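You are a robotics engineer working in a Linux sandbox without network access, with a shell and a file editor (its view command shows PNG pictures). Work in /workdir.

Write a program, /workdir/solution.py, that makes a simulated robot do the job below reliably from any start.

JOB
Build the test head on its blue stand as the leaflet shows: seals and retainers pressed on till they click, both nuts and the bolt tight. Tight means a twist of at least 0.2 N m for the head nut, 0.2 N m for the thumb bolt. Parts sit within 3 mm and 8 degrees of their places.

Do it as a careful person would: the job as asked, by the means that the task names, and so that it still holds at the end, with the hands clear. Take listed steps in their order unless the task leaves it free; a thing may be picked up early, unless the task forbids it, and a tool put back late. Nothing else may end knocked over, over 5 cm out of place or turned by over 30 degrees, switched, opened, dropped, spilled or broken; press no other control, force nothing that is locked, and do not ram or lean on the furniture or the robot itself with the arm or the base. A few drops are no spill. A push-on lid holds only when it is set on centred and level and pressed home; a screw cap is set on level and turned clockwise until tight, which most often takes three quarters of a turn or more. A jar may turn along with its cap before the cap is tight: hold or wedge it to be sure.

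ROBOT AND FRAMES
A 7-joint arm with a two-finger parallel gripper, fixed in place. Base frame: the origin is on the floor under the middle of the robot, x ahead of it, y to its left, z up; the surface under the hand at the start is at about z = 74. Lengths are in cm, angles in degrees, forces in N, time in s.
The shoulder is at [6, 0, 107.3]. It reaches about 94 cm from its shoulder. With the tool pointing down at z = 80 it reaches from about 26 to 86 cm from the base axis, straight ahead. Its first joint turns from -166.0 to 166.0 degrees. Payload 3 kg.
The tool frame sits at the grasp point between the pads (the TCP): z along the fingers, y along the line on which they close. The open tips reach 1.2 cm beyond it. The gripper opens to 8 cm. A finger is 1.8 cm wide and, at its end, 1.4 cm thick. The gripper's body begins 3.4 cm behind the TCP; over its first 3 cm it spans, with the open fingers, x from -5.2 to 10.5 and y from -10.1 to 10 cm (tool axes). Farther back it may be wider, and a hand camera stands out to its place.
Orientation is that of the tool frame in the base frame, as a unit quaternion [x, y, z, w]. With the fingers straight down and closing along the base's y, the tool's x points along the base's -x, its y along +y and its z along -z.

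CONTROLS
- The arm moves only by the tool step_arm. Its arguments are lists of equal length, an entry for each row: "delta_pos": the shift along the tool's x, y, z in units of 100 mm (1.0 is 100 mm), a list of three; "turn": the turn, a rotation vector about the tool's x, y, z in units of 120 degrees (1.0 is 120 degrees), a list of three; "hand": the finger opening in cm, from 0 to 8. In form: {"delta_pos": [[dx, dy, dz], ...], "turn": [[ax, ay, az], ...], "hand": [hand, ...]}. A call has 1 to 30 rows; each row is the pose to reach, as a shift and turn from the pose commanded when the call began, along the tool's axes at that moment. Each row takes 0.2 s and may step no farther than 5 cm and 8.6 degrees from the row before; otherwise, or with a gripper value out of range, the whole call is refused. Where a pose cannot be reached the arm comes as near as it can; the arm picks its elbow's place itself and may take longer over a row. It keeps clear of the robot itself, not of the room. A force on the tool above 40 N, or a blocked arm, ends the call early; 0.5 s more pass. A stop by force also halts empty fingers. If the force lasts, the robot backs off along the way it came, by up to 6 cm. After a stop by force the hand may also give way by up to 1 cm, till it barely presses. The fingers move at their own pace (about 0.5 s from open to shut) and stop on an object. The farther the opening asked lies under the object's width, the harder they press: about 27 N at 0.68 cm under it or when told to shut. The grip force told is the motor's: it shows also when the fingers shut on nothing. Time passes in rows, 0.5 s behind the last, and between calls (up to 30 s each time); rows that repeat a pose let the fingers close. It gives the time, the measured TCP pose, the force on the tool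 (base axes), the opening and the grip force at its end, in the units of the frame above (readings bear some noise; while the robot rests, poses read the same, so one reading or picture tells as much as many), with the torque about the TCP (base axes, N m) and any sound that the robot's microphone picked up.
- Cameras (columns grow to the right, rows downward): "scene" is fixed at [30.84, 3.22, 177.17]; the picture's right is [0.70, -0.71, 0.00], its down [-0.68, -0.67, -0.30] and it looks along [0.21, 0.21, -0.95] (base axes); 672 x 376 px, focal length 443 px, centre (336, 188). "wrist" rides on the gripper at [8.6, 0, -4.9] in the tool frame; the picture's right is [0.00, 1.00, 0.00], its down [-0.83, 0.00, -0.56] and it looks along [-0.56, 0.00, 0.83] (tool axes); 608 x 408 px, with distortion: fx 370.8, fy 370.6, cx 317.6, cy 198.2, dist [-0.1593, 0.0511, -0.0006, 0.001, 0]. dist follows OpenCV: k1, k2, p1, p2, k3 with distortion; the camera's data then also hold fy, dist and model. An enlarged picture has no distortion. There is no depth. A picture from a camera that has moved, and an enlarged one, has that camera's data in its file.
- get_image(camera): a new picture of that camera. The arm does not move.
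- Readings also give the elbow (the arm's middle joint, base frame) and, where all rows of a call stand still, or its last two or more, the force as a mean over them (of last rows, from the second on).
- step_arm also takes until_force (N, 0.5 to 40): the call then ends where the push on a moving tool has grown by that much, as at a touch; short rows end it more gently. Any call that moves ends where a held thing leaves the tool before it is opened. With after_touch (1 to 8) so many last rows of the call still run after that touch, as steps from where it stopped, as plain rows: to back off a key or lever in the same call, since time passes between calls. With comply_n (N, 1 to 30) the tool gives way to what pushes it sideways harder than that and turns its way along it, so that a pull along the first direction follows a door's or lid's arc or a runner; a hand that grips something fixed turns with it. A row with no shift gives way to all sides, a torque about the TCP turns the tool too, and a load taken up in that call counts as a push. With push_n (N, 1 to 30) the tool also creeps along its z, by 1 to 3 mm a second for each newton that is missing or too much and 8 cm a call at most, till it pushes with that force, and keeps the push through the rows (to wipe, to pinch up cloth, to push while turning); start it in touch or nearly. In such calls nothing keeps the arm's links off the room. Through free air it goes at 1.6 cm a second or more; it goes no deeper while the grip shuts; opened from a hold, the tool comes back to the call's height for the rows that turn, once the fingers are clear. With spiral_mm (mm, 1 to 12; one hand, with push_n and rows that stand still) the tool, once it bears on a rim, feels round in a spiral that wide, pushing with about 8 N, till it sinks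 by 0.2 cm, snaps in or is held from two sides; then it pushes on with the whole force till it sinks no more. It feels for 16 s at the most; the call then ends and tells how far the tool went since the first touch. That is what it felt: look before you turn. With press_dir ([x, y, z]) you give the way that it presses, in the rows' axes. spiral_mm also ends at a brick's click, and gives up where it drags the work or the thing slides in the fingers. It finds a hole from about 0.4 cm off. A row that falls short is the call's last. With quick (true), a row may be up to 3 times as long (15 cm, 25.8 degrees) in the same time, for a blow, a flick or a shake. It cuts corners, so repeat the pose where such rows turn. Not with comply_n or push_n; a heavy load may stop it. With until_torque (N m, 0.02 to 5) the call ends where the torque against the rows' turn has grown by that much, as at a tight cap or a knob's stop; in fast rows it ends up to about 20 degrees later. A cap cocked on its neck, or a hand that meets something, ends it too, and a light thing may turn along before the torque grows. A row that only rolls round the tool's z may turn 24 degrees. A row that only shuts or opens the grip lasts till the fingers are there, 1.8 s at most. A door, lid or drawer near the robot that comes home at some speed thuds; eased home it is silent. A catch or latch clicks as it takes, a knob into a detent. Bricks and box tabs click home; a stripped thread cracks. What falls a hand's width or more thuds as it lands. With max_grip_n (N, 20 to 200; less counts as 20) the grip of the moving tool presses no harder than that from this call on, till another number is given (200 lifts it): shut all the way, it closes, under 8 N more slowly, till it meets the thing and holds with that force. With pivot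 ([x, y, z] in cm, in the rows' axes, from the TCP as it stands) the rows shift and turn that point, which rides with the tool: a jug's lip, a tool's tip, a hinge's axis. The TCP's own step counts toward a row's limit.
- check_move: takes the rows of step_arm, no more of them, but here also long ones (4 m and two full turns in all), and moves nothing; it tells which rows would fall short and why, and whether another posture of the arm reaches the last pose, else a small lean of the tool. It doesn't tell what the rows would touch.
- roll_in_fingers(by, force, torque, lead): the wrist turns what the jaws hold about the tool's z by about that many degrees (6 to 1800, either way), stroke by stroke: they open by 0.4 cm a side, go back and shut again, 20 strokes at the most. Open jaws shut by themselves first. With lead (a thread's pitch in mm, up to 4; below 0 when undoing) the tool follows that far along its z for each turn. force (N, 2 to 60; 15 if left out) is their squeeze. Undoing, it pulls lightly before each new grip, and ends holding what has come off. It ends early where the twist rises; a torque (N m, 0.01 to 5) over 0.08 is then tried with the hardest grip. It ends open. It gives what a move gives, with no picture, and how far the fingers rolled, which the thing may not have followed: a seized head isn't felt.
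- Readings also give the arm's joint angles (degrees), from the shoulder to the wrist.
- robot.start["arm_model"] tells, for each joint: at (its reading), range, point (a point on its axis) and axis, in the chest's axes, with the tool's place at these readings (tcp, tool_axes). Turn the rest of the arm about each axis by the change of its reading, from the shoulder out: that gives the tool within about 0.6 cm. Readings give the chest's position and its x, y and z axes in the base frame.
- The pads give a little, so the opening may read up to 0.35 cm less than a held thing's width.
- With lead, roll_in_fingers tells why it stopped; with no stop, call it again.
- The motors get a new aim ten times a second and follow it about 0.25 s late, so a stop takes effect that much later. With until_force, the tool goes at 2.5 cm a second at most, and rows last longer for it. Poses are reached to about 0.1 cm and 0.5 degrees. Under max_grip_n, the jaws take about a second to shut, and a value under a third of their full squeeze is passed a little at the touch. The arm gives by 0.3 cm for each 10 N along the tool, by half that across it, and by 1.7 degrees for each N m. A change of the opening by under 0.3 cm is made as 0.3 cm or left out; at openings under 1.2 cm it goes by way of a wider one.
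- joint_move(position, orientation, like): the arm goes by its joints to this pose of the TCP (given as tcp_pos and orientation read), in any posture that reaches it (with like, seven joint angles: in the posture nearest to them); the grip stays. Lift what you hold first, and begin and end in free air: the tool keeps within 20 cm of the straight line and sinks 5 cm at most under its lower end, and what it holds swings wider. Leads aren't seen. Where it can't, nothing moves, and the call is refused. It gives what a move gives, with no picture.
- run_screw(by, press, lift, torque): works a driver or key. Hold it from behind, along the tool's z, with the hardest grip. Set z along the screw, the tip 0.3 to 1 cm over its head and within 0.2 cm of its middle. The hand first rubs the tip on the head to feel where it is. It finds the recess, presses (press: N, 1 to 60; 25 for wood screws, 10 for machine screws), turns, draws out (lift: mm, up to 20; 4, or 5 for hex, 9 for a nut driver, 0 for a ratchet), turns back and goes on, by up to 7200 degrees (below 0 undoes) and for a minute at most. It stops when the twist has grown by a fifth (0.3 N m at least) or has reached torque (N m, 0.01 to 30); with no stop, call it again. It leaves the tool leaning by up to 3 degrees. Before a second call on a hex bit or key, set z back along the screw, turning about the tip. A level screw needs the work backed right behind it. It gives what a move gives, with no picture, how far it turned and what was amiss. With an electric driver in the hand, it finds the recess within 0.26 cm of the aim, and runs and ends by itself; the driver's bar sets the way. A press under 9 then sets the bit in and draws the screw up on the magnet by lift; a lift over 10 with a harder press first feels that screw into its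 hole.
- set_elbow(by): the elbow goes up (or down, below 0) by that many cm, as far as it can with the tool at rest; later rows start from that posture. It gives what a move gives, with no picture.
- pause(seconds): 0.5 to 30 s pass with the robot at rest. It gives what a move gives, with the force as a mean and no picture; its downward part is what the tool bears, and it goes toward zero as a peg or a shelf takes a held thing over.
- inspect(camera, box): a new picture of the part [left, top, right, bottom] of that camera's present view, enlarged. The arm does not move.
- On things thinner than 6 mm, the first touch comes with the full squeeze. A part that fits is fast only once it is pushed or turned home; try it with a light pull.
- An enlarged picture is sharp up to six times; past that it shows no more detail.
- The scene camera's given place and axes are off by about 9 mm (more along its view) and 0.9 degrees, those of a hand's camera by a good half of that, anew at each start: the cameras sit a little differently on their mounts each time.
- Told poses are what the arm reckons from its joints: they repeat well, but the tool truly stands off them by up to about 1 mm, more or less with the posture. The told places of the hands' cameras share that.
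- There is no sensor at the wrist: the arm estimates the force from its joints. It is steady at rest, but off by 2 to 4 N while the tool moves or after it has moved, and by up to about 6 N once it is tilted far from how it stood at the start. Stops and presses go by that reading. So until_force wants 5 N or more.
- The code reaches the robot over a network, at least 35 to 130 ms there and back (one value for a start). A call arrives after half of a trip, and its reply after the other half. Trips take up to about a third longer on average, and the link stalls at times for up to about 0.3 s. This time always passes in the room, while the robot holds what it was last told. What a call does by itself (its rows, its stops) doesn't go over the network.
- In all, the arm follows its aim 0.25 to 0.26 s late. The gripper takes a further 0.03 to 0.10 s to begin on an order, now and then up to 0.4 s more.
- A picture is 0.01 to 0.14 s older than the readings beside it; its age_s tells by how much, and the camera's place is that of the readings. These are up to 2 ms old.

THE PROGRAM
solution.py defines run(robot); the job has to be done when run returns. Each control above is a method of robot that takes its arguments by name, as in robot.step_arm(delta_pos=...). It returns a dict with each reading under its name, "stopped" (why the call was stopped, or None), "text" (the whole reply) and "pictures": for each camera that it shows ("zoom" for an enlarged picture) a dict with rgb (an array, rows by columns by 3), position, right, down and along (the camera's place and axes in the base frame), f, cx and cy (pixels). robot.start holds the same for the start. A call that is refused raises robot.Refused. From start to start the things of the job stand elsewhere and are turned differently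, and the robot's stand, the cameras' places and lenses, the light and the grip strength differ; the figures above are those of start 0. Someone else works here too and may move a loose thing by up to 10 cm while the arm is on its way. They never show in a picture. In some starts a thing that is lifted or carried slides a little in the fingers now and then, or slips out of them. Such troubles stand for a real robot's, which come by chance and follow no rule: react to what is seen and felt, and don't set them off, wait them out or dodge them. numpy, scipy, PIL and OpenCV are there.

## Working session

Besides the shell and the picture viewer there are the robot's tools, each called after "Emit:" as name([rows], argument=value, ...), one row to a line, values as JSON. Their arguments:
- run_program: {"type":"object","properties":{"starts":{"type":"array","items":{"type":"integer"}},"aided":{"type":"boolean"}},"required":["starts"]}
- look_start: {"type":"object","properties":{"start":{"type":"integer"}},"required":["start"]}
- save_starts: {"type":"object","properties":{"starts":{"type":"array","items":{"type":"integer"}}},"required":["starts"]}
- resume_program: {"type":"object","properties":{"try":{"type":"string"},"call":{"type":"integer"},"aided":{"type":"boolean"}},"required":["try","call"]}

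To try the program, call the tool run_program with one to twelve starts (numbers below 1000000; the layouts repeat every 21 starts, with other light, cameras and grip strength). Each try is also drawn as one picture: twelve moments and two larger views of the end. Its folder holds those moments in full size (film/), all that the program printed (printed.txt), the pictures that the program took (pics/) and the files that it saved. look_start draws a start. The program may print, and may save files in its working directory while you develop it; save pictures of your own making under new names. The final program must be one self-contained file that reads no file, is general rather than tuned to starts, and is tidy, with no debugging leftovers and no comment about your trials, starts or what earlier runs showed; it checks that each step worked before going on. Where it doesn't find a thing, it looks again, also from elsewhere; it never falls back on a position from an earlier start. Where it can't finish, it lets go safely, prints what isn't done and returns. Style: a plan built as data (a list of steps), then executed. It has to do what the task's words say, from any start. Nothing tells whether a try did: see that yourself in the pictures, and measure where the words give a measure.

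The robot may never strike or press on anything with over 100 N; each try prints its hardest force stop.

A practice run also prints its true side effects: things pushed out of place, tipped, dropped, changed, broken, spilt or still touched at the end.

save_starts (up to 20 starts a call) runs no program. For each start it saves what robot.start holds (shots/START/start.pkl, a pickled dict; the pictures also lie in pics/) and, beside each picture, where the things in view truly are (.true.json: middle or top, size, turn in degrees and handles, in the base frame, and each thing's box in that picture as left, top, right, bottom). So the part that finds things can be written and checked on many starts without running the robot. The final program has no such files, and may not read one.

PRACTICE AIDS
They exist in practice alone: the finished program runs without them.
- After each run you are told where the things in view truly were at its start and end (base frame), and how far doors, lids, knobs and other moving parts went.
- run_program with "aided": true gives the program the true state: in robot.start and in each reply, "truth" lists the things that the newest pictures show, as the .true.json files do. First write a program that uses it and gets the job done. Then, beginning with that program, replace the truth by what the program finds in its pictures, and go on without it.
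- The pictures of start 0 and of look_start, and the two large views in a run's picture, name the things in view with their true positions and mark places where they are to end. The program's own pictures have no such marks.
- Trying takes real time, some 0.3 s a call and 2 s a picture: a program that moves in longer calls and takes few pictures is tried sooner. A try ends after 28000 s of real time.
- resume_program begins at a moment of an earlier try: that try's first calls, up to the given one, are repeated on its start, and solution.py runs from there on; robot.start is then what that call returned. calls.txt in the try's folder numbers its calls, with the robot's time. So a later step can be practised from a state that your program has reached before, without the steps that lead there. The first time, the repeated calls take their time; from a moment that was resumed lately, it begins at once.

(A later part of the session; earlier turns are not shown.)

```bash
cd /workdir; cat src/f_scene.py src/g_eye.py
```

```text
# ---------------------------------------------------------------- what stands where, and ways round it

class Scene:
    """The things on the bench, as far as they are known."""

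    def __init__(self):
        self.things = []
        self.stand = self.board = self.leaflet = None
        self.hue = None         # the bench's colour
        self.area = None        # an outline within which there is bench

    def add(self, kind, frame, loose=True):
        self.things.append(Thing(kind, frame, loose))
        return self.things[-1]

    def of(self, kind):
        return [thing for thing in self.things if thing.kind is kind]

    def floor(self, points):
        """The height of the level surface under each point."""
        height = np.full(points.shape[:-1], BENCH)
        for thing, decks in ((self.stand, [(0, 0, 10.4, 5.7, 1.35), (0, 0, 8.5, 3.6, PLATE)]),
                             (self.board, [(0, 0, 12.5, 11.5, 0.8)] + [(*at[:2], 0.7, 0.7, 1.5) for at in PEDESTALS])):
            if thing:
                x, y, _ = np.moveaxis(apply(inv(thing.pose), points), -1, 0)
                for mid_x, mid_y, half_x, half_y, top in decks:
                    height[(abs(x - mid_x) < half_x) & (abs(y - mid_y) < half_y)] = BENCH + top
        return height

    def screen(self, eye, point, radius, *skipped):
        """The things that may hide some of what lies within radius of the point."""
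        way, found = unit(eye - point), Shape()
        for thing in self.things:
            if thing not in skipped:
                skin = thing.skin - point
                ahead = skin @ way
                if (norm(skin - np.outer(ahead, way), axis=1)[ahead > -radius] < radius + 0.5).any():
                    found += thing.shape
        return found


class Obstacles:
    """Tells how far the hand keeps from a set of things and from the bench."""
    FAR = 2.5

    def __init__(self, scene, *skipped):
        self.floor = scene.floor
        self.skins = [thing.skin for thing in scene.things if thing not in skipped] + [-Z[None] * 100]
        self.lows = np.array([skin.min(0) for skin in self.skins]) - self.FAR
        self.highs = np.array([skin.max(0) for skin in self.skins]) + self.FAR

    def clearance(self, hand, tool):
        """The least distance of a shape of hulls, riding on the tool, from anything; FAR at most."""
        placed = hand.at(tool).solids
        corners = [apply(frame, solid.corners) for solid, frame in placed]
        every = np.concatenate(corners)
        least = min(self.FAR, (every[:, 2] - self.floor(every)).min())
        for (solid, frame), box in zip(placed, corners):
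            low, high = box.min(0), box.max(0)
            for index in np.flatnonzero(((high > self.lows) & (low < self.highs)).all(1)):
                skin = self.skins[index]
                near = skin[((skin > low - least) & (skin < high + least)).all(1)] if least > 0 else skin[:0]
                if len(near):
                    least = min(least, solid.distances(apply(inv(frame), near)).min())
        return least

    def along(self, hand, waypoints, enough=0.0):
        """The least clearance on the way through the waypoints; gives up once it is below enough."""
        least = self.clearance(hand, waypoints[0])
        for a, b in zip(waypoints, waypoints[1:]):
            length = norm(b[:3, 3] - a[:3, 3]) + norm(rotvec(b[:3, :3] @ a[:3, :3].T)) / 5
            count = int(length / 1.2) + 1
            for k in range(count):
                if least < enough:
                    return least
                least = min(least, self.clearance(hand, between(a, b, (k + 1) / count)))
        return least


class Mover:
    """Takes the hand, and what it holds, round the things of the scene."""

    def __init__(self, arm, scene):
        self.arm, self.scene = arm, scene

    def route(self, goal, hand, obstacles):
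        """Waypoints up, across and down to the goal, no higher than is needed; or None."""
        arm, start = self.arm, self.arm.tool
        needed = [min(0.6, obstacles.clearance(hand, end) - 0.12) for end in (start, goal)]
        lower, upper = sorted((start[2, 3], goal[2, 3]))
        heights = [(start[2, 3], goal[2, 3])] + [(max(start[2, 3], h), max(goal[2, 3], h)) for h in
                                                 np.r_[lower + 3:upper:4, upper + np.array([0, 2, 4, 7, 10, 14, 20, 27])]]
        for first, last in heights:
            ends = [shifted(start, Z * (first - start[2, 3])), shifted(goal, Z * (last - goal[2, 3]))]
            joints, room = arm.chain.solve(ends)
            if room[1] < 0:
                continue
            joints[0, 6] = arm.joints[6] + wrap(joints[0, 6] - arm.joints[6])
            shares = np.linspace(0, 1, int(abs(joints[1] - joints[0]).max() / 12) + 2)
            across = arm.chain.forward(joints[0] + np.outer(shares, joints[1] - joints[0]))[0]
            errors = offset(ends[0], across[0]), offset(ends[1], across[-1])
            across = [nudged(point, (1 - share) * errors[0] + share * errors[1]) for point, share in zip(across, shares)]
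            free = min(1.2, *[max(0.6, obstacles.clearance(hand, end)) - 0.12 for end in (start, goal)])
            free = free if (first, last) == heights[0] else 1.2
            if (obstacles.along(hand, across, free) >= free
                    and obstacles.along(hand, [start, ends[0]], needed[0]) >= needed[0]
                    and obstacles.along(hand, [ends[1], goal], needed[1]) >= needed[1]):
                return across, joints[1]
        return None

    def go(self, goal, load=None, opening=None):
        """Brings the tool to the goal; load is the thing in the fingers, with its pose in tool axes."""
        arm = self.arm
        opening = arm.opening if opening is None else opening
        hand = BODY + fingers(arm.gap)
        if load:
            hand += Shape((load.kind.shape.wrapping(), load.pose))
        elif abs(opening - arm.gap) > 0.2:
            hand += fingers(opening)
        obstacles = Obstacles(self.scene, load)
        found = self.route(goal, hand, obstacles)
        if not found:
            raise Trouble('there is no free way for the hand')
        across, posture = found
        arm.opening = opening
        stopped = arm.follow(across + [goal])['stopped']
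        abs(arm.joints - posture).max() > 20 and trace('   q', arm.joints, posture[[2, 4, 5]])
        if abs(arm.joints[2]) > 25 and not stopped and obstacles.clearance(hand, goal) > 1.2:
            arm.take_posture(goal)
        if stopped or norm(arm.tool[:3, 3] - goal[:3, 3]) > 1:
            raise Trouble(f'the hand did not get through ({stopped})')


# ---------------------------------------------------------------- the wrist camera

class Eye:
    """Takes pictures with the wrist camera and knows how that truly sits on its mount."""

    def __init__(self, arm, scene):
        self.arm, self.scene = arm, scene
        self.lens = arm.robot.start['pictures']['wrist']
        self.correction = np.eye(4)

    def aim(self, target, yaw, tilt, distance, share=0.0):
        """The tool pose that shows the target from that far, share of a focal length over the middle."""
        camera = pose(target, upright(yaw, tilt) @ MOUNT[:3, :3]) @ pose(-unit(Z - Y * share) * distance)
        return camera @ inv(MOUNT)

    def box(self, points):
        """The part of the camera's own picture that holds these points."""
        lens, size = self.lens, np.array(self.lens['rgb'].shape[1::-1])
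        if points is None:
            return [0, 0, *size.tolist()]
        seen = apply(inv(self.arm.tool @ MOUNT @ self.correction), points)
        flat = np.clip(seen[:, :2] / np.maximum(seen[:, 2:], 1), -1.2, 1.2)
        square = (flat ** 2).sum(1, keepdims=True)
        flat *= 1 + lens['dist'][0] * square + lens['dist'][1] * square ** 2
        pixels = np.clip(flat * lens['f'] + (lens['cx'], lens['cy']), 0, size)
        low, high = pixels.min(0), pixels.max(0)
        half = size / 2 * np.clip(((high - low + 6) / size).max(), 1 / 6, 1)
        middle = np.clip((low + high) / 2, half, size - half)
        return np.r_[middle - half, middle + half].round().astype(int).tolist()

    def view(self, points=None):
        """A new picture, enlarged as far as these points allow."""
        picture = self.arm.robot.inspect(camera='wrist', box=self.box(points))['pictures']['zoom']
        told = pose(picture['position'], true_axes(np.c_[picture['right'], picture['down'], picture['along']]))
        tool = told @ inv(MOUNT)
        hand = fingers(self.arm.gap).at(tool)
        centre = np.array([picture['cx'], picture['cy']]) - 0.5
        return View(picture['rgb'], picture['f'], centre, told @ self.correction, tool, hand, hand)

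    def place(self, view):
        """Gives an earlier picture the camera's pose as it is known now."""
        view.frame = view.tool @ MOUNT @ self.correction
        return view

    def calibrate(self, views, stand):
        """Finds the camera's pose on its mount, and the stand's, from pictures of the stand."""
        for reach in (0.5, 0.15, 0.08):
            sightings = []
            for view in map(self.place, views):
                start = view.seek(STAND, [stand.pose], 4 * reach, reach / 4)[0].pose
                fit = view.fit(STAND, start, stiffness(1, 2), reach=reach)
                if fit.score > 0.35:
                    spread_ = inv(fit.weight + stiffness(5, 10)) + inv(stiffness(0.04, 0.06))
                    sightings.append((view.tool @ MOUNT, inv(view.frame) @ fit.pose, np.linalg.cholesky(inv(spread_)).T))
            if len(sightings) < 3:
                raise Trouble('the stand is not seen clearly enough')
            level = pose((*stand.pose[:2, 3], BENCH), spin(Z * heading(stand.pose[:3, 0])))

            def residuals(steps):
                camera, where = nudged(np.eye(4), steps[:6]), nudged(level, steps[6:])
                errors = [root @ offset(told @ camera @ seen, where) for told, seen, root in sightings]
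                return np.r_[np.concatenate(errors), steps / (0.5, 0.5, 0.8, 0.01, 0.01, 0.01, 9, 9, 0.02, 5e-4, 5e-4, 1)]

            result = least_squares(residuals, np.zeros(12), loss='soft_l1', f_scale=2)
            self.correction, stand.pose = nudged(np.eye(4), result.x[:6]), nudged(level, result.x[6:])
        return result
```

```bash
cd /workdir; cat src/h_parts_finding.py src/h_sight.py src/i_hand.py
```

```text
# ---------------------------------------------------------------- telling parts in pictures

def colours(view):
    """Masks of the pixels of each colour that parts have."""
    if 'colours' not in view.maps:
        red, green, blue = np.moveaxis(view.tone, 2, 0)
        warm, yellow = red - green, green - blue
        view.maps['colours'] = {
            'green': (warm < -0.22) & (yellow > 0.08),
            'red': (warm > 0.4) & (yellow < 0.2 + 0.08 * warm),
            'orange': (warm > 0.36) & (yellow > 0.2 + 0.08 * warm),
            'brass': (abs(warm - 0.15) < 0.22) & (yellow > 0.45),
            'black': (green < np.percentile(green, 75) - 0.62) & (np.hypot(warm, yellow) < 0.25)}
        view.maps['colours']['steel'] = ~np.any(list(view.maps['colours'].values()), axis=0)
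    return view.maps['colours']


def solid(mask, gap):
    """The outlines of a mask's patches, with gaps of so many pixels closed."""
    disc = cv2.getStructuringElement(cv2.MORPH_ELLIPSE, (int(gap) | 1,) * 2)
    closed = cv2.morphologyEx(mask.astype(np.uint8), cv2.MORPH_CLOSE, disc)
    return cv2.findContours(closed, cv2.RETR_EXTERNAL, cv2.CHAIN_APPROX_NONE)[0]


def looks(view, kind, near):
    """The picture and the shape to fit; a spring's coils are painted over, which leaves a plain outline."""
    if kind is not SPRINGS:
        return view, kind.shape
    if 'painted' not in view.maps:
        outlines = solid(colours(view)['red'], min(1.1 / view.pixel_size(near), 90))
        view.maps['painted'] = replace(view, rgb=cv2.drawContours(view.rgb.copy(), outlines, -1, (200, 0, 0), -1))
    view.maps['painted'].screen = view.screen
    return view.maps['painted'], SPRING_OUTLINE


def strange(view, scene):
    """The mask of what stands on the bench and looks like neither bench nor board."""
    rows, columns = np.indices(view.tone.shape[:2])
    ground = view.on_level(np.stack([columns, rows], -1), BENCH + 0.5)
    hue, light = -np.diff(view.tone, axis=2), view.tone[..., 1]
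    on_board = (abs(apply(inv(scene.board.pose), ground)[..., :2]) < (12.5, 11.5)).all(-1)
    plain = norm(hue - scene.hue, axis=2) < 0.12
    if plain.sum() < 2000:
        return plain & False
    plain = norm(hue - np.median(hue[plain], 0), axis=2) < 0.075
    bench = [c for c in solid(cv2.erode(plain.astype(np.uint8), np.ones((5, 5))), 1) if cv2.contourArea(c) > 1500]
    if not bench:
        return plain & False
    inside = cv2.fillConvexPoly(np.zeros(plain.shape, np.uint8), cv2.convexHull(np.concatenate(bench)), 1) > 0
    if on_board.sum() > 200:
        near_board = cv2.dilate(on_board.astype(np.uint8), np.ones((7, 7))) > 0
        inner = cv2.erode(on_board.astype(np.uint8), np.ones((7, 7))) > 0
        plain = plain & ~inner | near_board & (norm(hue - np.median(hue[on_board], 0), axis=2) < 0.11)
    usual = cv2.medianBlur((light * 45).astype(np.uint8), 41) / 45
    return (~plain | (light > usual + 0.25) | (light < usual - 0.6)) & inside & (norm(ground[..., :2], axis=2) < 105)


def patches(view, mask, area):
    """The thickest point, on the bench, of each patch of at least this area (cm2) that is seen whole."""
    found = []
    for outline in solid(cv2.morphologyEx(mask.astype(np.uint8), cv2.MORPH_OPEN, np.ones((2, 2))), 3):
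        depth = cv2.distanceTransform(cv2.drawContours(np.zeros(mask.shape, np.uint8), [outline], -1, 1, -1),
                                      cv2.DIST_L2, 3)
        pixel = np.argwhere(depth > 0.85 * depth.max())[:, ::-1]
        pixel = pixel[norm(pixel - pixel.mean(0), axis=1).argmin()]
        point = view.on_level(pixel, BENCH + 1)
        size = view.pixel_size(point)
        if (depth > 0).sum() * size ** 2 > area and depth.max() * size > 0.27 and view.holds(pixel, 2 * depth.max()):
            found.append((depth.max(), point))
    return [point for _, point in sorted(found, key=lambda patch: -patch[0])]


def rests(kind):
    """The turns in which a part of this kind may lie."""
    turns = []
    for lean in kind.leans:
        count = 1 if kind.round and lean % 180 == 0 else int(np.clip(kind.size * 5, 12, 60))
        sides = (0,) if kind.round or not lean else (0, 180, 90, 270) if lean < 90 else (180,)
        turns += [spin(Z * yaw) @ spin(X * lean) @ spin(Z * side)
                  for yaw in np.arange(count) * 360 / count for side in sides]
    return turns


def settled(scene, view, kind, frame):
    """The pose moved along the line of sight till the part rests on what is under it."""
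    skin = apply(frame, kind.shape.skin())
    skin = skin[np.argsort(skin[:, 2])[(np.linspace(0, 0.99, 250) ** 2 * len(skin)).astype(int)]]
    way = unit(skin.mean(0) - view.eye)
    moves = np.outer(np.arange(-1.3, 1.3, 0.02), way / -way[2])
    points = skin + moves[:, None]
    gaps = (points[..., 2] - scene.floor(points)).min(1)
    touching = np.flatnonzero((gaps[:-1] >= 0) & (gaps[1:] < 0))
    return shifted(frame, moves[touching[0]]) if len(touching) else frame


def fit_resting(scene, view, kind, guesses, radius, tries=1):
    """The best fit of a part that rests near one of these poses."""
    grain = max(0.05, radius / 14, kind.size / 35 * (len(guesses) > 1))
    view, shape = looks(view, kind, guesses[0][:3, 3])
    best = Fit(guesses[0])
    for found in view.seek(shape, guesses, radius, grain, level=True)[:tries]:
        lean = angle(found.pose[:3, 2], Z)
        level = lean < 1 or lean > 179
        hold = stiffness((1, 1, 0.03), (0.2, 0.2, 10)) if level else stiffness((1, 1, 0.3), 12)
        fit = view.fit(shape, found.pose, hold, reach=max(2 * grain, 0.1 if level else 0.25))
        fit = view.fit(shape, settled(scene, view, kind, fit.pose), hold + stiffness((9, 9, 0.05), 90), reach=0.08)
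        fit.parts = fit.score, view.explained(shape, fit.pose)
        fit.score = np.sqrt(fit.score * fit.parts[1])
        best = fit if fit.score > best.score else best
    return best


def identify(scene, view, kind, point):
    """The best fit of a part of this kind, in any way it may lie, about where the point is seen."""
    guesses = []
    for turn in rests(kind):
        height = -((kind.shape.skin() - kind.middle) @ turn[2]).min()
        middle = view.on_level(view.project(point), scene.floor(point[None])[0] + height)
        guesses.append(pose(middle - turn @ kind.middle, turn))
    groups = [[g for g in guesses if abs(angle(g[:3, 2], Z) - lean) < 1] for lean in kind.leans]
    fits = [fit_resting(scene, view, kind, group, 0.25 + 0.5 * kind.size, 1 + (len(group) > 1)) for group in groups]
    return max(fits, key=lambda fit: fit.score)


# ---------------------------------------------------------------- finding the fixtures

def standing(at, yaw):
    return pose((at[0], at[1], BENCH), spin(Z * yaw))


def on_bench(shift=3.0, turn=10.0):
    """The hold of a thing that stands level: it may only slide and turn."""
    return stiffness((shift, shift, 0.02), (0.1, 0.1, turn))


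def find_blue(view, shape, areas, yaws):
    """The best fit of a blue fixture among the blue patches of a picture."""
    best = Fit(np.eye(4))
    for level in (0.15, 0.4, 0.65):
        blue = (view.tone[..., 2] - view.tone[..., 0] > level).astype(np.uint8)
        for contour in cv2.findContours(blue, cv2.RETR_EXTERNAL, cv2.CHAIN_APPROX_SIMPLE)[0]:
            middle, sides, turn = cv2.minAreaRect(view.on_level(contour[:, 0], BENCH + 1)[:, :2].astype(np.float32))
            if areas[0] < sides[0] * sides[1] < areas[1] and norm(middle) < 110:
                guesses = [standing(middle, yaw) for yaw in yaws(middle, turn + 90 * (sides[0] < sides[1]))]
                for found in view.seek(shape, guesses, 4, 0.35, level=True)[:1]:
                    fit = view.fit(shape, found.pose, stiffness((3, 3, 0.5), (0.5, 0.5, 10)), reach=0.6)
                    middle_seen = view.holds(view.project(fit.pose[:3, 3]), 40)
                    best = fit if middle_seen and fit.score > best.score else best
    return best


def around(points, margin):
    return (np.reshape(points, (-1, 1, 3)) + margin * np.r_[np.eye(3), -np.eye(3)]).reshape(-1, 3)


SEARCHES = (('orange', 2, [CARRIERS]), ('steel', 25, [HEADS]), ('red', 1.2, [SPRINGS]), ('green', 0.5, [SEALS]),
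            ('black', 1, [RETAINERS, EXHAUST, BOLTS]), ('brass', 0.8, [SEATS, NUTS]), ('steel', 0.3, [CAPS, INTAKE]))


class Sight:
    """Finds the fixtures and the parts."""

    def __init__(self, arm, scene, mover):
        self.arm, self.scene, self.mover, self.eye = arm, scene, mover, Eye(arm, scene)

    def look_from(self, camera, yaw, tilt):
        self.mover.go(pose(camera, upright(yaw, tilt) @ MOUNT[:3, :3]) @ inv(MOUNT))
        return self.eye.view()

    def find_stand(self):
        def facing_robot(middle, yaw):
            return [yaw + 180 * (abs(wrap(yaw + 90 - heading(middle))) > 90) + more for more in range(-9, 10, 3)]

        first = heading(self.arm.tool[:3, 3])
        for more in (0, -35, 35, -70, 70, -105, 105, -140, 140):
            yaw = np.clip(wrap(first + more), -150, 150)
            view = self.look_from(spin(Z * yaw) @ (50, 0, BENCH + 52), yaw, 18)
            fit = find_blue(view, STAND, (150, 380), facing_robot)
            trace('stand', fit.score, fit.pose[:3, 3], heading(fit.pose[:3, 0]))
            if fit.score > 0.55:
                at = standing(fit.pose[:3, 3], heading(fit.pose[:3, 0]))
                self.scene.stand = self.scene.add(Kind('stand', STAND), at, loose=False)
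                return
        raise Trouble('the stand is not to be seen')

    def find_leaflet(self, view):
        guesses = [self.scene.stand.pose @ pose(Y * 22, spin(Z * yaw)) for yaw in np.arange(-24, 25, 1.5)]
        fits = [view.fit(LEAFLET, view.seek(LEAFLET, [found.pose], 3, 0.3, level=True)[0].pose, on_bench(), reach=1)
                for x in (-10, 0, 10) for found in view.seek(LEAFLET, [shifted(g, g[:3, 0] * x) for g in guesses],
                                                             9, 0.6, level=True)[:2]]
        return max(fits, key=lambda fit: fit.score)

    def set_up(self):
        scene, eye = self.scene, self.eye
        self.find_stand()
        stand = scene.stand
        yaw = heading(stand.pose[:3, 1])
        wide = self.look_from(apply(stand.pose, (0, -6, 52)), yaw, 0)
        fit = self.find_leaflet(wide)
        trace('leaflet', fit.score, fit.pose[:3, 3], heading(fit.pose[:3, 0]))
        scene.leaflet = scene.add(Kind('leaflet', LEAFLET), fit.pose, loose=False)
        views = []
        for turn, tilt, distance in ((0, 22, 27), (-85, 0, 27), (0, -8, 30), (85, 0, 27), (160, 0, 27), (90, 25, 26)):
            self.mover.go(eye.aim(apply(stand.pose, Z * 3), yaw + turn, tilt, distance, 0.1))
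            views.append(eye.view(stand.skin))
        result = eye.calibrate(views, stand)
        trace('calibration', result.cost, len(result.fun), eye.correction[:3, 3], rotvec(eye.correction[:3, :3]), stand.pose[:3, 3], rotvec(stand.pose[:3, :3]))
        fit = self.find_leaflet(eye.place(wide))
        scene.leaflet.pose = fit.pose
        trace('leaflet', fit.score, fit.pose[:3, 3], heading(fit.pose[:3, 0]))
        rows, columns = np.indices(wide.tone.shape[:2])[:, ::4, ::4]
        near = norm(wide.on_level(np.stack([columns, rows], -1), BENCH) - stand.pose[:3, 3], axis=2) < 20
        scene.hue = np.median(-np.diff(wide.tone[::4, ::4][near & (wide.tone[::4, ::4, 0] > wide.tone[::4, ::4, 2])]), 0)
        self.find_board()

    def look_at(self, point, distance=38):
        """A whole picture from above the point, or as nearly above it as the arm reaches."""
        for tilt in (26, 18, 10, 0, -10, -20):
            tool = self.eye.aim(point, heading(point), tilt, distance, 0.12)
            if self.arm.chain.solve([tool])[1][0] > 3 and Obstacles(self.scene).clearance(BODY + fingers(OPEN), tool) > 2:
                self.mover.go(tool, opening=OPEN)
                return self.eye.view()
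        return None

    def find_board(self):
        scene = self.scene
        for place in ((28, 0, 0), (-28, 0, 0), (45, 5, 0), (0, 0, 0)):
            view = self.look_at(apply(scene.stand.pose, place), 44)
            if view:
                fit = find_blue(view, BOARD, (400, 900), lambda _, yaw: [yaw + a + b for a in (0, 90, 180, 270) for b in (-3, 0, 3)])
                fit = view.fit(BOARD, standing(fit.pose[:3, 3], heading(fit.pose[:3, 0])), on_bench(), reach=0.6)
                trace('board', fit.score, fit.pose[:3, 3], heading(fit.pose[:3, 0]))
                if fit.score > 0.45:
                    scene.board = scene.add(Kind('kitting board', BOARD), fit.pose, loose=False)
                    return
        raise Trouble('the kitting board is not to be seen')

    def known(self, view):
        """The mask of what the fingers and the known things take up in a picture."""
        mask = view.covered(view.hand.skin(), 0.3)
        for thing in self.scene.things:
            skin = apply(thing.pose, BOARD_PEGS.skin()) if thing is self.scene.board else thing.skin
            mask |= view.covered(skin, 0.9 if thing is self.scene.leaflet else 0.35)
        return mask

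    def close_view(self, points, margin, *skipped):
        view = self.eye.view(around(points, margin))
        middle = points.mean(0)
        view.screen = view.hand + self.scene.screen(view.eye, middle, norm(points - middle, axis=1).max() + margin, *skipped)
        return view

    def tell(self, view, point, kinds):
        """What part, of one of these kinds, is seen at the point; or None."""
        found, close = [], None
        for kind in kinds:
            if kind.size > 4:
                view.screen = view.hand + self.scene.screen(view.eye, point, kind.size)
                rough = identify(self.scene, view, kind, point)
                trace('   rough', kind.name, '%.2f' % rough.score)
                if rough.score < 0.38:
                    continue
                part = Thing(kind, rough.pose)
                fit = identify(self.scene, self.close_view(part.skin, 1), kind, part.middle)
            else:
                close = close or self.close_view(point[None], 2.6)
                fit = identify(self.scene, close, kind, point)
            found.append(Thing(kind, fit.pose, score=fit.score))
            trace('  ', kind.name, point[:2], '%.2f' % fit.score, 'lean %.0f' % found[-1].lean)
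            if fit.score > 0.68:
                break
        best = max(found, key=lambda part: part.score, default=None)
        return best if best and best.score > (0.45 if best.kind.size > 4 else 0.5) else None

    def scan(self, view):
        """Adds the parts that a whole picture shows and that are not known yet."""
        scene = self.scene
        unknown = strange(view, scene) & ~self.known(view)
        for colour, area, kinds in SEARCHES:
            tried = []
            while True:
                points = [point for point in patches(view, unknown & colours(view)[colour], area)
                          if all(norm(point - other) > 1 for other in tried)]
                if not points or len(tried) > 7:
                    break
                tried.append(points[0])
                part = self.tell(view, points[0], kinds)
                if part and all(norm(part.middle - other.middle) > 1 for other in scene.things):
                    scene.things.append(part)
                    unknown &= ~view.covered(part.skin, 0.4)

    def survey(self):
        for x, y in ((30, -6), (38, 14), (2, 12), (-30, 10), (-30, -8), (0, -8)):
            view = self.look_at(apply(self.scene.stand.pose, (x, y, 0)))
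            trace('view', x, y, view is not None)
            if view:
                self.scan(view)

    def measure(self, part, radius=0.8):
        """Looks at a resting part from where the hand is, and puts its pose right."""
        view = self.close_view(part.skin, radius, part)
        fit = fit_resting(self.scene, view, part.kind, [part.pose], radius)
        trace('measure', part.kind.name, '%.2f' % fit.score, fit.pose[:3, 3] - part.pose[:3, 3], 'lean %.1f' % angle(fit.pose[:3, 2], Z))
        if fit.score < 0.2:
            raise Lost(part)
        part.pose = fit.pose

    def measure_held(self, part, view):
        """Puts right how the part sits in the fingers; its pose is in tool axes."""
        expected = view.tool @ part.pose
        view, shape = looks(view, part.kind, expected[:3, 3])
        found = view.seek(shape, [expected], 0.35, 0.03)[0]
        hold = stiffness((0.2, 0.08, 0.12), (1, 2.5, 2), view.tool[:3, :3])
        fit = view.fit(shape, found.pose, hold, expected, reach=0.08)
        step = offset(inv(view.tool) @ fit.pose, part.pose)
        trace('held', part.kind.name, '%.2f' % fit.score, step[:3], np.degrees(step[3:]))
        part.pose = inv(view.tool) @ fit.pose
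        return fit


# ---------------------------------------------------------------- taking and setting down

class Job:
    def __init__(self, robot):
        self.arm, self.scene = Arm(robot), Scene()
        self.mover = Mover(self.arm, self.scene)
        self.sight = Sight(self.arm, self.scene, self.mover)
        self.held = None    # the part in the fingers, with its pose in tool axes

    def ranked(self, tools, costs=0.0):
        """Those of the tool poses that the arm reaches, each with a cost; the easiest first."""
        joints, room = self.arm.chain.solve(tools)
        costs = costs + abs(joints[:, 6]) / 150 + np.maximum(0, 15 - room) / 15
        return [(costs[i], i) for i in np.argsort(costs) if room[i] >= 1]

    def best_of(self, tools, hands, obstacles, way, costs=0.0):
        """The best of the tool poses, by reach and by clearance along the way (tool axes) to it; or None."""
        best = (np.inf, None, None)
        above = self.arm.chain.solve([tool @ way for tool in tools])[1]
        for cost, i in self.ranked(tools, costs):
            if cost > best[0]:
                break
            for extra, (opening, hand) in enumerate(hands if above[i] >= 0 else []):
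                free = obstacles.along(hand, [tools[i], tools[i] @ way], 0.08)
                total = cost + 0.5 * extra + 4 * max(0, 0.45 - free)
                if free >= 0.08 and total < best[0]:
                    best = (total, i, opening)
        return best[1:] if best[1] is not None else None

    def hands(self, width):
        return [(gap, BODY + fingers(gap)) for gap in (width + 1.0, width + 0.45)]

    def building_grasp(self, part):
        """A grasp from straight above with which the part can be built in: (tool, opening) or None."""
        kind, grip = part.kind, part.kind.grips[0]
        at = apply(part.pose, Z * (kind.tips + TIP) + (grip.a[0], grip.a[1], 0))
        yaws = np.arange(0, 360, 10) if kind.round else heading(part.pose[:3, 0]) + np.array([0, 180])
        tools = [pose(at, upright(yaw)) for yaw in yaws]
        found = self.best_of(tools, self.hands(grip.width), Obstacles(self.scene, part), pose(-Z * 5))
        return found and (tools[found[0]], found[1])

    def take(self, part, tool, opening, width):
        arm, scene = self.arm, self.scene
        self.mover.go(tool @ pose(-Z * 5), opening=opening)
        before = part.pose
        self.sight.measure(part)
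        tool = shifted(tool, part.pose[:3, 3] - before[:3, 3]) if part.kind.round else part.pose @ inv(before) @ tool
        arm.follow([tool @ pose(-Z * 1.5)], 2)
        reply = arm.follow([tool], 0.5, until_force=8)
        trace('at grasp', offset(arm.tool, tool)[:3], arm.force)
        reply = arm.grip(max(0, width - 1.0))
        trace('gripped', arm.gap, reply['grasp_force'], arm.force)
        scene.things.remove(part)
        part.pose = inv(arm.tool) @ part.pose
        self.held = part
        arm.follow([shifted(arm.tool, Z * 1), shifted(arm.tool, Z * 3)], 1)
        trace('lifted', arm.gap, arm.force)

    def carry(self, target, rise, bottom=0.0, release=0.5, costs=None, yaws=None):
        """Brings the held part to stand rise over the target."""
        part, scene = self.held, self.scene
        width = part.kind.grips[0].width
        yaws = np.arange(0, 360, 10) if part.kind.round else [0] if yaws is None else yaws
        tools = [target @ pose(Z * bottom, spin(Z * yaw)) @ inv(part.pose) for yaw in yaws]
        hands = [(width + release, BODY + fingers(width + release))]
        found = self.best_of(tools, hands, Obstacles(scene), pose(part.pose[:3, 2] * (rise - bottom)))
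        if not found:
            raise Trouble('no room for the hand')
        tool = tools[found[0]]
        trace('carry yaw', wrap(heading(tool[:3, 1]) - 90 - heading(scene.stand.pose[:3, 1])), 'free %.2f' % Obstacles(scene).clearance(hands[0][1], tool))
        self.mover.go(shifted(tool, Z * (rise - bottom)), part)

    def over(self, target):
        """The tool pose, turned as little as can be, at which the held part is at the target."""
        part, tool = self.held, self.arm.tool
        now = tool @ part.pose
        if part.kind.round:
            target = pose(target[:3, 3], swing(now[:3, 2], target[:3, 2]) @ now[:3, :3])
        return target @ inv(part.pose)

    def let_go(self, extra=0.6, loose=False):
        arm, part = self.arm, self.held
        part.pose, part.loose, self.held = arm.tool @ part.pose, loose, None
        self.scene.things.append(part)
        arm.grip(part.kind.grips[0].width + extra)
        return part
```

```bash
cd /workdir; cat dev/devlib.py dev/data.py dev/feat.py dev/feat2.py dev/off.py dev/offjob.py dev/m7.py dev/m8.py dev/x10.py
```

```text
import pickle, time, os, json
from PIL import Image
np.set_printoptions(precision=2, suppress=True, linewidth=200)
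LOG = dict(n=0, tag='v', truth=None, calls=0, time=0, name='')
def trace(*a):
    with open('log.txt', 'a') as f: print('[%d %.0f %s]' % (LOG['calls'], LOG['time'], LOG['name'][:3]), *a, file=f)
class Spy:
    """saves every picture with its camera data"""
    def __init__(s, robot, start=None): s._r = robot; s.start = {**(start or {}), **{k: v for k, v in robot.start.items() if not (start and k == 'pictures')}}; s.Refused = robot.Refused; s.last = s.start
    def __getattr__(s, name):
        f = getattr(s._r, name)
        def call(**kw):
            LOG['calls'] += 1
            r = f(**kw)
            if 'tcp_pos' in r:
                s.last = r; LOG['time'] = r['time']
                extra = {k: v for k, v in r.items() if v and k not in ('text', 'time', 'tcp_pos', 'orientation', 'wrist_force', 'moment', 'finger_gap', 'grasp_force', 'joint angles', 'elbow', 'chest position', 'chest axes', 'pictures', 'truth') and not k.startswith(('joints allow', 'stopped in', 'mean force', 'stops so'))}
                if 'stopped' in extra: extra['stopped'] = extra['stopped'].split(';')[0].replace('the force on the tool changed by as much as was asked', 'FORCE').replace('stopped in ', '')
                lines = [l for l in r['text'].split('\n') if l.split(':')[0] not in r]
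                if extra or lines: trace('   >>', name, extra, lines)
            if name == 'inspect':
                p = r['pictures']['zoom']; nm = '%03d_%s' % (LOG['n'], LOG['tag']); LOG['n'] += 1; LOG['truth'] = r.get('truth'); LOG.setdefault('all', []).extend(r.get('truth') or []); LOG['name'] = nm
                Image.fromarray(p['rgb']).save(nm + '.png', compress_level=1)
                d = {k: v for k, v in p.items() if k != 'rgb'}; d.update(truth=r.get('truth'), name=nm, gap=s.last['finger_gap'], box=kw['box'], q=s.last['joint angles'])
                if 'job' in LOG: d['state'] = state(LOG['job'])
                pickle.dump(d, open(nm + '.pkl', 'wb'))
            return r
        return call
def state(job):
    return dict(C=job.sight.eye.correction, hue=job.scene.hue, things=[(t.kind.name, t.pose, t.loose, t.score) for t in job.scene.things], calls=LOG['calls'], n=LOG['n'],
                held=(job.held.kind.name, job.held.pose) if job.held else None, opening=job.arm.opening, area=job.scene.area)
def restore(job, st):
    kinds = {k.name: k for k in KINDS}; kinds.update({'stand': Kind('stand', STAND), 'leaflet': Kind('leaflet', LEAFLET), 'kitting board': Kind('kitting board', BOARD)})
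    sc = job.scene; sc.things[:] = [Thing(kinds[n], p, l, s) for n, p, l, s in st['things']]; sc.hue = st['hue']; job.sight.eye.correction = st['C']; sc.area = st['area']
    for t in sc.things:
        if t.kind.name in ('stand', 'leaflet', 'kitting board'): setattr(sc, t.kind.name.split()[-1], t)
    job.held = Thing(kinds[st['held'][0]], st['held'][1]) if st['held'] else None; job.arm.opening = st['opening']
def save(job, name):
    job.arm.rows([np.eye(4)])
    pickle.dump(dict(state(job), start={k: v for k, v in job.arm.robot.start.items()}), open(name + '.pk', 'wb')); trace('SAVED', name, 'call', LOG['calls']); print('saved', name, LOG['calls'])
def begin(robot, path=None):
    st = pickle.load(open('/workdir/runs/' + path, 'rb')) if path else None
    job = Job(Spy(robot, st and st['start']))
    if st: restore(job, st); LOG['calls'] = st['calls']
    LOG['job'] = job
    return job
def truth_of(job, name):
    S = job.scene.stand.pose
    return [(np.round(apply(inv(S), t['centre']), 2).tolist(), t['tilt']) for t in LOG['truth'] or [] if name in t['name'] and 'centre' in t and norm(apply(inv(S), t['centre'])[:2]) < 9]
exec(open('/workdir/dev/off.py').read()); exec(open('/workdir/dev/devlib.py').read())
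def trace(*a): pass
TN={k.replace('_',' '):v for k,v in NAMES.items()}
RUNS=sorted(glob.glob('/workdir/runs/029_*')+glob.glob('/workdir/runs/030_*'))
def parts_of(run):
    ps=json.load(open(run+'/parts.json')); ps.sort(key=lambda t: heading(t['centre'])); return ps
def scene_of(st):
    class J: pass
    j=J(); j.scene=Scene(); j.sight=J(); j.sight.eye=J(); j.arm=J(); restore(j,st); return j.scene
def opened(f):
    d=load(f); return mkview(d,d['state']['C']), scene_of(d['state']), d
def centre_crop(v,c,r,size=150):
    p=v.project(np.array(c)); s=r/v.pixel_size(np.array(c)); k=size/2/s
    return cv2.warpAffine(cv2.GaussianBlur(v.rgb,(0,0),max(.1,.35/k)),np.array([[k,0,size/2-k*p[0]],[0,k,size/2-k*p[1]]]),(size,size))
exec(open('/workdir/dev/data.py').read())
from multiprocessing import Pool
cv2.setNumThreads(1)
def coarse(v,point,size=.02):
    k=v.pixel_size(point)/size
    if k>.9: return v
    rgb=cv2.resize(v.rgb,None,fx=k,fy=k,interpolation=cv2.INTER_AREA)
    return replace(v,rgb=rgb,f=v.f*k,centre=(v.centre+.5)*k-.5)
def pieces(shape):
    for s,own in shape.solids:
        if isinstance(s,Hull): yield apply(own,s.corners)
        else:
            t=np.arange(24)*np.pi/12; c=np.c_[np.cos(t),np.sin(t),0*t]
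            for r0,z0,r1,z1 in s.spans: yield apply(own,np.r_[c*r0+Z*z0,c*r1+Z*z1])
def silhouette(v,shape):
    m=np.zeros(v.tone.shape[:2],np.uint8)
    for p in pieces(shape): cv2.fillConvexPoly(m,cv2.convexHull((v.project(p)*8).round().clip(-1e5,1e5).astype(np.int32)),1,shift=3)
    return m>0
def chroma(v,size):
    return -np.diff(np.log(cv2.GaussianBlur(v.rgb.astype(np.float32),(0,0),max(1.,.04/size))+4),axis=2)
def bench_hue(run):
    v,sc,d=opened(sorted(glob.glob(run+'/*_setup.png'))[1]); sc=scene_of(load(sorted(glob.glob(run+'/*_wide.png'))[0])['state'])
    rows, columns = np.indices(v.tone.shape[:2]); c=chroma(v,.1)
    near = norm(v.on_level(np.stack([columns, rows], -1), BENCH) - sc.stand.pose[:3, 3], axis=2) < 20
    return np.median(c[near&(c.sum(2)>0)],0)
def disc(r): return cv2.getStructuringElement(cv2.MORPH_ELLIPSE,(2*max(1,round(r))+1,)*2)
def foreground(v,hue,size):
    c=chroma(v,size)-hue
    plain=np.minimum(norm(c,axis=2),norm(c-(-.27,-.35),axis=2))<.08
    light=v.tone[...,1]; w=plain.astype(np.float32); k=int(4/size)|1
    usual=cv2.blur(light*w,(k,k))/(cv2.blur(w,(k,k))+1e-6)
    return ~plain|(light>usual+.3)|(light<usual-.75)
if __name__=='__main__':
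    ims=[]
    for run in RUNS[::2]:
        hue=bench_hue(run)
        for k,t in enumerate(parts_of(run)):
            if t['name'] in ('lash cap','bright intake valve','thumb bolt'):
                for f in glob.glob(run+'/*_close%02d.png'%k)+glob.glob(run+'/*_hover%02d.png'%k)[:t['name']=='lash cap']:
                    v,sc,d=opened(f); c=np.array(t['centre']); v=coarse(v,c); m=foreground(v,hue,v.pixel_size(c))
                    r=max(t['size'])*.55+.7
                    a=centre_crop(v,c,r,110); b=centre_crop(replace(v,rgb=np.repeat(m[...,None],3,2).astype(np.uint8)*255),c,r,110)
                    ims.append(np.hstack([a,b]))
    sheet(ims,cols=7)
exec(open('/workdir/dev/feat.py').read().split("if __name__")[0])
def filled(m,size):
    m=cv2.morphologyEx(m.astype(np.uint8),cv2.MORPH_OPEN,disc(.1/size))
    return cv2.drawContours(np.zeros_like(m),solid(m,.25/size),-1,1,-1)>0
def hyps(sc,v,kind,point):
    guesses = []
    for turn in rests(kind):
        height = -((kind.shape.skin() - kind.middle) @ turn[2]).min()
        middle = v.on_level(v.project(point), sc.floor(point[None])[0] + height)
        guesses.append(pose(middle - turn @ kind.middle, turn))
    groups = [[g for g in guesses if abs(angle(g[:3, 2], Z) - lean) < 1] for lean in kind.leans]
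    return [fit_resting(sc, v, kind, group, 0.25 + 0.5 * kind.size, 1 + (len(group) > 1)) for group in groups]
def work(run):
    hue=bench_hue(run); out=[]; rng=np.random.default_rng(0)
    for k,t in enumerate(parts_of(run)):
        true=TN[t['name']]
        for f in glob.glob(run+'/*_close%02d.png'%k)+glob.glob(run+'/*_hover%02d.png'%k):
            v,sc,d=opened(f); c=np.array(t['centre']); v=coarse(v,c); size=v.pixel_size(c)
            raw=foreground(v,hue,size); fg=filled(raw,size); ch=chroma(v,size)-hue
            p=c+np.r_[rng.normal(0,.2,2),0]
            for kind in (KINDS if true.size<4 and k%3==0 else [q for q in KINDS if q.size<4] if true.size<4 else [true,INTAKE,BOLTS,RETAINERS,CAPS]):
                t0=time.time()
                for fit in hyps(sc,v,kind,p):
                    if not hasattr(fit,'parts'): continue
                    s=silhouette(v,kind.shape.at(fit.pose)); 
                    if s.sum()<50: continue
                    band=(cv2.dilate(s.astype(np.uint8),disc(.45/size))>0)&~s
                    m=s&raw
                    col=np.median(ch[m],0) if m.sum()>10 else np.zeros(2); li=np.median(v.tone[...,1][s])-np.median(v.tone[...,1][band])
                    th=Thing(kind,fit.pose)
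                    out.append(dict(f=f,true=true.name,tilt=t['tilt'],kind=kind.name,lean=th.lean,err=th.middle-c,p=fit.parts[0],r=fit.parts[1],inn=fg[s].mean(),out=fg[band].mean(),col=col,li=li,dt=time.time()-t0,pose=fit.pose))
    return out
if __name__=='__main__':
    with Pool(2) as P: res=sum(P.map(work,RUNS,1),[])
    pickle.dump(res,open('/tmp/feat.pk','wb')); print(len(res))
import sys, glob, pickle, time
from PIL import Image
for f in sorted(glob.glob('/workdir/src/*.py')): exec(compile(open(f).read(),f,'exec'))
np.set_printoptions(precision=3,suppress=True,linewidth=170)
def load(n):
    n=n[:-4] if n.endswith(('.pkl','.png')) else n
    d=pickle.load(open(n+'.pkl','rb')); d['rgb']=np.array(Image.open(n+'.png').convert('RGB'))
    U,_,V=np.linalg.svd(np.c_[d['right'],d['down'],d['along']]); d['told']=pose(d['position'],U@V); return d
def draw(v,shape,T,up=2,im=None,col=(255,0,255),spacing=3):
    if im is None: im=cv2.resize(v.rgb,None,fx=up,fy=up,interpolation=cv2.INTER_CUBIC)
    _,px,_=v.outline(shape,T,spacing)
    for u,w in ((px+.5)*up-.5).round().astype(int): im[w:w+1,u:u+1]=col; im[max(0,w-1):w+1,max(0,u-1):u+1]=col
    return im
def sheet(ims,out='/tmp/a.png',cols=2,scale=1):
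    h=max(i.shape[0] for i in ims); w=max(i.shape[1] for i in ims)
    W=np.zeros((h*((len(ims)+cols-1)//cols),w*cols,3),np.uint8)
    for k,i in enumerate(ims): W[k//cols*h:k//cols*h+i.shape[0],k%cols*w:k%cols*w+i.shape[1]]=i
    if scale!=1: W=cv2.resize(W,None,fx=scale,fy=scale,interpolation=cv2.INTER_AREA)
    Image.fromarray(W).save(out)
def rect(v,T,ex,ey,xr,yr,ppc=50,grid=1.):
    xs=np.arange(xr[0],xr[1],1/ppc); ys=np.arange(yr[1],yr[0],-1/ppc)
    P=apply(T,xs[None,:,None]*np.array(ex)+ys[:,None,None]*np.array(ey))
    im=cv2.remap(v.rgb,v.project(P).astype(np.float32),None,cv2.INTER_CUBIC); ov=im.copy()
    for x in np.arange(np.ceil(xr[0]/grid)*grid,xr[1],grid):
        u=int(round((x-xr[0])*ppc)); cv2.line(ov,(u,0),(u,im.shape[0]),(255,0,255),1); cv2.putText(im,f'{x:.3g}',(u+2,10),0,.35,(255,255,0))
    for y in np.arange(np.ceil(yr[0]/grid)*grid,yr[1],grid):
        w=int(round((yr[1]-y)*ppc)); cv2.line(ov,(0,w),(im.shape[1],w),(255,0,255),1); cv2.putText(im,f'{y:.3g}',(2,w-2),0,.35,(255,255,0))
    return cv2.addWeighted(im,.75,ov,.25,0)
def triang(ds,pxs,C=np.eye(4)):
    A=np.zeros((3,3));b=np.zeros(3);rs=[]
    for d,p in zip(ds,pxs):
        F=d['told']@C; r=unit(F[:3,:3]@[(p[0]+.5-d['cx'])/d['f'],(p[1]+.5-d['cy'])/d['f'],1]); M=np.eye(3)-np.outer(r,r); A+=M; b+=M@F[:3,3]
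    return np.linalg.solve(A,b)
def bundle(make,par,free,ds,T0,C,fitC=False,reach=(.3,.15,.08,.05,.04),sig=(.03,.03),hold=None,verbose=True,psig=.3,screen=None,seek=0):
    """shape parameters, common pose, camera correction and per-view errors"""
    par=dict(par); T=T0.copy(); E=[np.eye(4) for d in ds]; C=C.copy(); par0=dict(par); Tp=T0.copy()
    hold=stiffness(1,(0.01,0.01,5)) if hold is None else hold
    vs=[mkview(d) for d in ds]
    if seek:
        for i,(d,v) in enumerate(zip(ds,vs)):
            v.frame=d['told']@C
            E[i]=pose(v.seek(make(par),[T],seek,seek/15)[0].pose[:3,3]-T[:3,3])
    for rc in reach:
        sh=make(par); n=len(free)+12+6*len(ds); obs=[]
        alts=[make({**par,k:par[k]+1e-3}) for k in free]
        from scipy.spatial import cKDTree
        for i,(d,v) in enumerate(zip(ds,vs)):
            v.frame=d['told']@C
            if screen: v.screen=screen(d,C)
            Ti=nudged(T,offset(E[i],np.eye(4)))
            P,px,nm=v.outline(sh,Ti,4)
            if len(P)<5: continue
            span=max(3,rc/v.pixel_size(T[:3,3])); wh,w=v.crossings(px,nm,int(span)+1)
            S=v.slopes(P,px,nm,T[:3,3]); J=np.zeros((len(P),n)); step=4*v.pixel_size(Ti[:3,3])
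            for k,al in enumerate(alts):
                Q=np.concatenate([apply(o,s.edges(apply(inv(o),v.eye),step)[0]) for s,o in al.at(Ti).solids])
                dist,idx=cKDTree(Q).query(P); J[:,k]=np.where(dist<.01,((Q[idx]-P)*S[:,:3]).sum(1)/1e-3,0)
            m=len(free); J[:,m:m+6]=S; J[:,m+12+6*i:m+18+6*i]=S
            Sc=v.slopes(P,px,nm,v.eye); R=v.frame[:3,:3]
            J[:,m+6:m+9]=-Sc[:,:3]@R; J[:,m+9:m+12]=-Sc[:,3:]@R
            obs.append((J,wh,w,span))
        m=len(free); H0=np.zeros((n,n)); a=np.zeros(n)
        H0[:m,:m]=np.eye(m)/psig**2; a[:m]=[par[k]-par0[k] for k in free]
        H0[m:m+6,m:m+6]=hold; a[m:m+6]=offset(T,Tp)
        H0[m+6:m+12,m+6:m+12]=stiffness(1,1) if fitC else stiffness(1e-5,1e-5)
        for i in range(len(ds)):
            s=slice(m+12+6*i,m+18+6*i); H0[s,s]=stiffness(*sig); a[s]=offset(E[i],np.eye(4))
        x=np.zeros(n)
        for t in np.linspace(0,1,8):
            H=H0.copy(); g=-H0@a; sc=[]
            for J,wh,w,span in obs:
                bl=(span/2)**(1-t)*max(.9,span/5)**t
                r=w*np.exp(-.5*((wh-(J@x)[:,None])/bl)**2); sc.append(r.max(1).mean()); r/=r.sum(1,keepdims=True)+.15
                H+=(J.T*r.sum(1))@J*.3; g+=J.T@(r*wh).sum(1)*.3
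            x=np.linalg.solve(H,g)
        for k,kk in enumerate(free): par[kk]+=x[k]
        T=nudged(T,x[m:m+6]); C=C@nudged(np.eye(4),x[m+6:m+12])
        E=[nudged(E[i],x[m+12+6*i:m+18+6*i]) for i in range(len(ds))]
    sd=np.sqrt(np.diag(inv(H)))
    if verbose:
        print({k:f'{par[k]:.3f}~{s:.3f}' for k,s in zip(free,sd)}); print('T',T[:3,3],rotvec(T[:3,:3]),'C',C[:3,3],rotvec(C[:3,:3]),sd[m:m+12]); print('score',np.array(sc))
        print('E',np.array([e[:3,3] for e in E]).T)
    for d,v in zip(ds,vs): v.frame=d['told']@C
    return par,T,C,[(v,nudged(T,offset(e,np.eye(4)))) for v,e in zip(vs,E)]
def hexa(r,z0,z1,turn=0): 
    a=np.radians(turn+np.arange(6)*60); return Hull([(r*np.cos(t),r*np.sin(t),z) for t in a for z in (z0,z1)])

def mkview(d,C=np.eye(4)):
    tool=d['told']@inv(MOUNT); hand=fingers(d['gap']).at(tool)
    return View(d['rgb'],d['f'],np.array([d['cx'],d['cy']])-.5,d['told']@C,tool,hand,hand)
NAMES={'bright_intake_valve':INTAKE,'black_exhaust_valve':EXHAUST,'cylinder_head':HEADS,'head_nut':NUTS,'spring_seat':SEATS,'stem_seal':SEALS,'valve_spring':SPRINGS,'spring_retainer':RETAINERS,'lash_cap':CAPS,'rocker_carrier':CARRIERS,'thumb_bolt':BOLTS}
def crop(v,shape,T,size=300,skin=None):
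    c=v.project(apply(T,shape.skin())); lo=np.maximum(0,c.min(0)-15).astype(int); hi=np.minimum(v.size,c.max(0)+15).astype(int)
    if (hi<=lo).any(): return np.zeros((10,10,3),np.uint8)
    up=min(size/(hi-lo)); im=draw(v,shape,T,up,spacing=4)
    return im[int(lo[1]*up):int(hi[1]*up),int(lo[0]*up):int(hi[0]*up)].copy()
def label(im,t): cv2.putText(im,t,(2,12),0,.42,(255,255,0)); return im
exec(open('/workdir/dev/off.py').read()); exec(open('/workdir/dev/devlib.py').read())
def trace(*a): print(*a)
class R:
    Refused=Exception
    def __init__(s,st): s.start=st
def offjob(p):
    st=pickle.load(open('/workdir/runs/'+p,'rb')); job=Job(R(st['start'])); restore(job,st); return job
exec(open('/workdir/dev/data.py').read())
def make(p):
    return Shape(
    Hull([sign * corner for sign in CORNERS for corner in
          ((p['bx'], p['by']-p['c'], p['b0']), (p['bx']-p['c'], p['by'], p['b0']), (p['bx'], p['by']-p['c'], p['bz']-p['c']), (p['bx']-p['c'], p['by'], p['bz']-p['c']), (p['bx']-p['c'], p['by']-p['c'], p['bz']))]),
    slab(p['px'], p['py'], p['bz'], p['pz']),
    *each(pin(0.395, 3.6, p['sz'], 0.3, 0.1), [np.array([s*p['sx'],0,0]) for s in (-1,1)]),
    *each(pin(0.46, p['bz'], p['hz'], 0.46, 0.01), [sign * (p['hx'], p['hy'], 0) for sign in CORNERS]),
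    (mouth(p['r0'], 3.605), pose((-p['mx'],p['my'],0))), (mouth(p['r1'], 3.605), pose((p['mx'],p['my'],0))))
par=dict(bx=10.58,by=5.84,bz=1.58,b0=.1,c=.28,px=8.53,py=3.59,pz=3.58,sz=7.42,sx=6.62,hz=1.85,hx=9.45,hy=4.73,r0=1.76,r1=1.51,mx=2.1,my=-.9)
out=[]
for run in RUNS:
    st=load(sorted(glob.glob(run+'/*_wide.png'))[0])['state']; sc=scene_of(st)
    ds=[load(f) for f in sorted(glob.glob(run+'/*_setup.png'))]; ds=[d for d in ds if d['box'][2]-d['box'][0]<600]
    p,T,C,vs=bundle(make,par,[k for k in par if k!='pz'],ds,sc.stand.pose,st['C']@pose(-Z*.22),fitC=True,reach=(.2,.12,.08),sig=(.04,.05),hold=stiffness((1,1,.01),(.01,.01,5)),verbose=False)
    out.append([*p.values(),*C[:3,3]])
out=np.array(out)
for k,m,s in zip([*par,'Cx','Cy','Cz'],np.median(out,0),out.std(0)): print(k,par.get(k),'%.3f %.3f'%(m,s))
p=dict(zip(par,np.median(out,0)))
sheet([draw(v,make(p),T,1.3) for v,T in vs[1:5:2]],cols=2)
exec(open('/workdir/dev/data.py').read())
from multiprocessing import Pool
cv2.setNumThreads(1)
def work(run):
    obs=[]; ps=[t for t in parts_of(run) if t['tilt']==0 and t['name'] in('spring seat','spring retainer','stem seal','head nut','lash cap')]
    for f in sorted(glob.glob(run+'/*_tile.png')+glob.glob(run+'/*_close*.png')+glob.glob(run+'/*_hover*.png')):
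        v,sc,d=opened(f); C=d['state']['C']
        for t in ps:
            k=TN[t['name']]; T=pose((*t['centre'][:2],t['foot_top_z'][0])); px=v.project(T[:3,3])
            if not v.holds(px,1.5/v.pixel_size(T[:3,3])) or (T[:3,3]-v.eye)@v.frame[:3,2]<5: continue
            s=v.seek(k.shape,[T],.5,.05,level=True)
            if not s: continue
            fit=v.fit(k.shape,s[0].pose,stiffness((1,1,.003),.01),reach=.08)
            if fit.score>.62:
                top=Z*k.shape.skin()[:,2].max()*.8; q=apply(inv(v.frame),fit.pose[:3,3]+top)
                obs.append((d['told'],q[:2]/q[2],T[:3,3]+top))
    def res(x):
        Cn=nudged(C,x[:6]); out=[]
        for told,b,P in obs:
            F=told@Cn; r=P[:2]/norm(P[:2]); q=apply(inv(F),P+np.r_[x[6:8]+r*x[8]*(norm(F[:2,3])-55)/30,0]); out.append((q[:2]/q[2]-b)*q[2]/.05)
        return np.r_[np.concatenate(out),x[6:]/.2]
    r=least_squares(res,np.zeros(9),loss='soft_l1')
    print(run[-2:],len(obs),r.x[:3],np.degrees(r.x[3:6]),r.x[6:],'%.3f'%(np.median(abs(r.fun))*.05*1.48),flush=True)
    return nudged(C,r.x[:6]),r.x
with Pool(2) as P: out=P.map(work,RUNS,1)
print(np.mean([x for _,x in out],0),np.std([x for _,x in out],0),np.mean([c[:3,3] for c,_ in out],0))
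pickle.dump({r:c for r,(c,_) in zip(RUNS,out)},open('/workdir/dev/trueC.pk','wb'))
def run(robot):
    job = begin(robot); arm, scene, sight = job.arm, job.scene, job.sight
    LOG['tag'] = 'setup'; sight.set_up()
    LOG.setdefault('all', []).extend(robot.start.get('truth') or [])
    for x, y in ((30, -6), (38, 14), (2, 12), (-30, 10), (-30, -8), (0, -8)):
        LOG['tag'] = 'wide'
        if sight.look_at(apply(scene.stand.pose, (x, y, 0))):
            LOG['tag'] = 'tile'
            for l, t in ((0, 0), (272, 0), (0, 182), (272, 182)):
                arm.robot.inspect(camera='wrist', box=[l, t, l + 336, t + 226])
    parts = []
    for t in LOG['all']:
        if t['name'] in NAMES and 'centre' in t and not any(norm(np.subtract(t['centre'], p['centre'])) < .8 for p in parts): parts.append(t)
    json.dump(parts, open('parts.json', 'w')); print(len(parts), 'parts')
    parts.sort(key=lambda t: heading(t['centre']))
    for k, t in enumerate(parts):
        c = np.array(t['centre']); m = max(2.6, max(t['size']) * .6 + 1)
        try:
            LOG['tag'] = 'near%02d' % k
            if sight.look_at(c, 27):
                LOG['tag'] = 'close%02d' % k; sight.eye.view(around(c[None], m))
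            for yaw in (50, -50, 0, 100):
                tool = pose((*c[:2], BENCH + 13.5), upright(heading(c) + yaw))
                if arm.chain.solve([tool])[1][0] > 3 and Obstacles(scene).clearance(BODY + fingers(OPEN), tool) > 2:
                    job.mover.go(tool); LOG['tag'] = 'hover%02d' % k; sight.eye.view(around(c[None], m)); break
        except Trouble as e: print(t['name'], e)
    save(job, "end")
```

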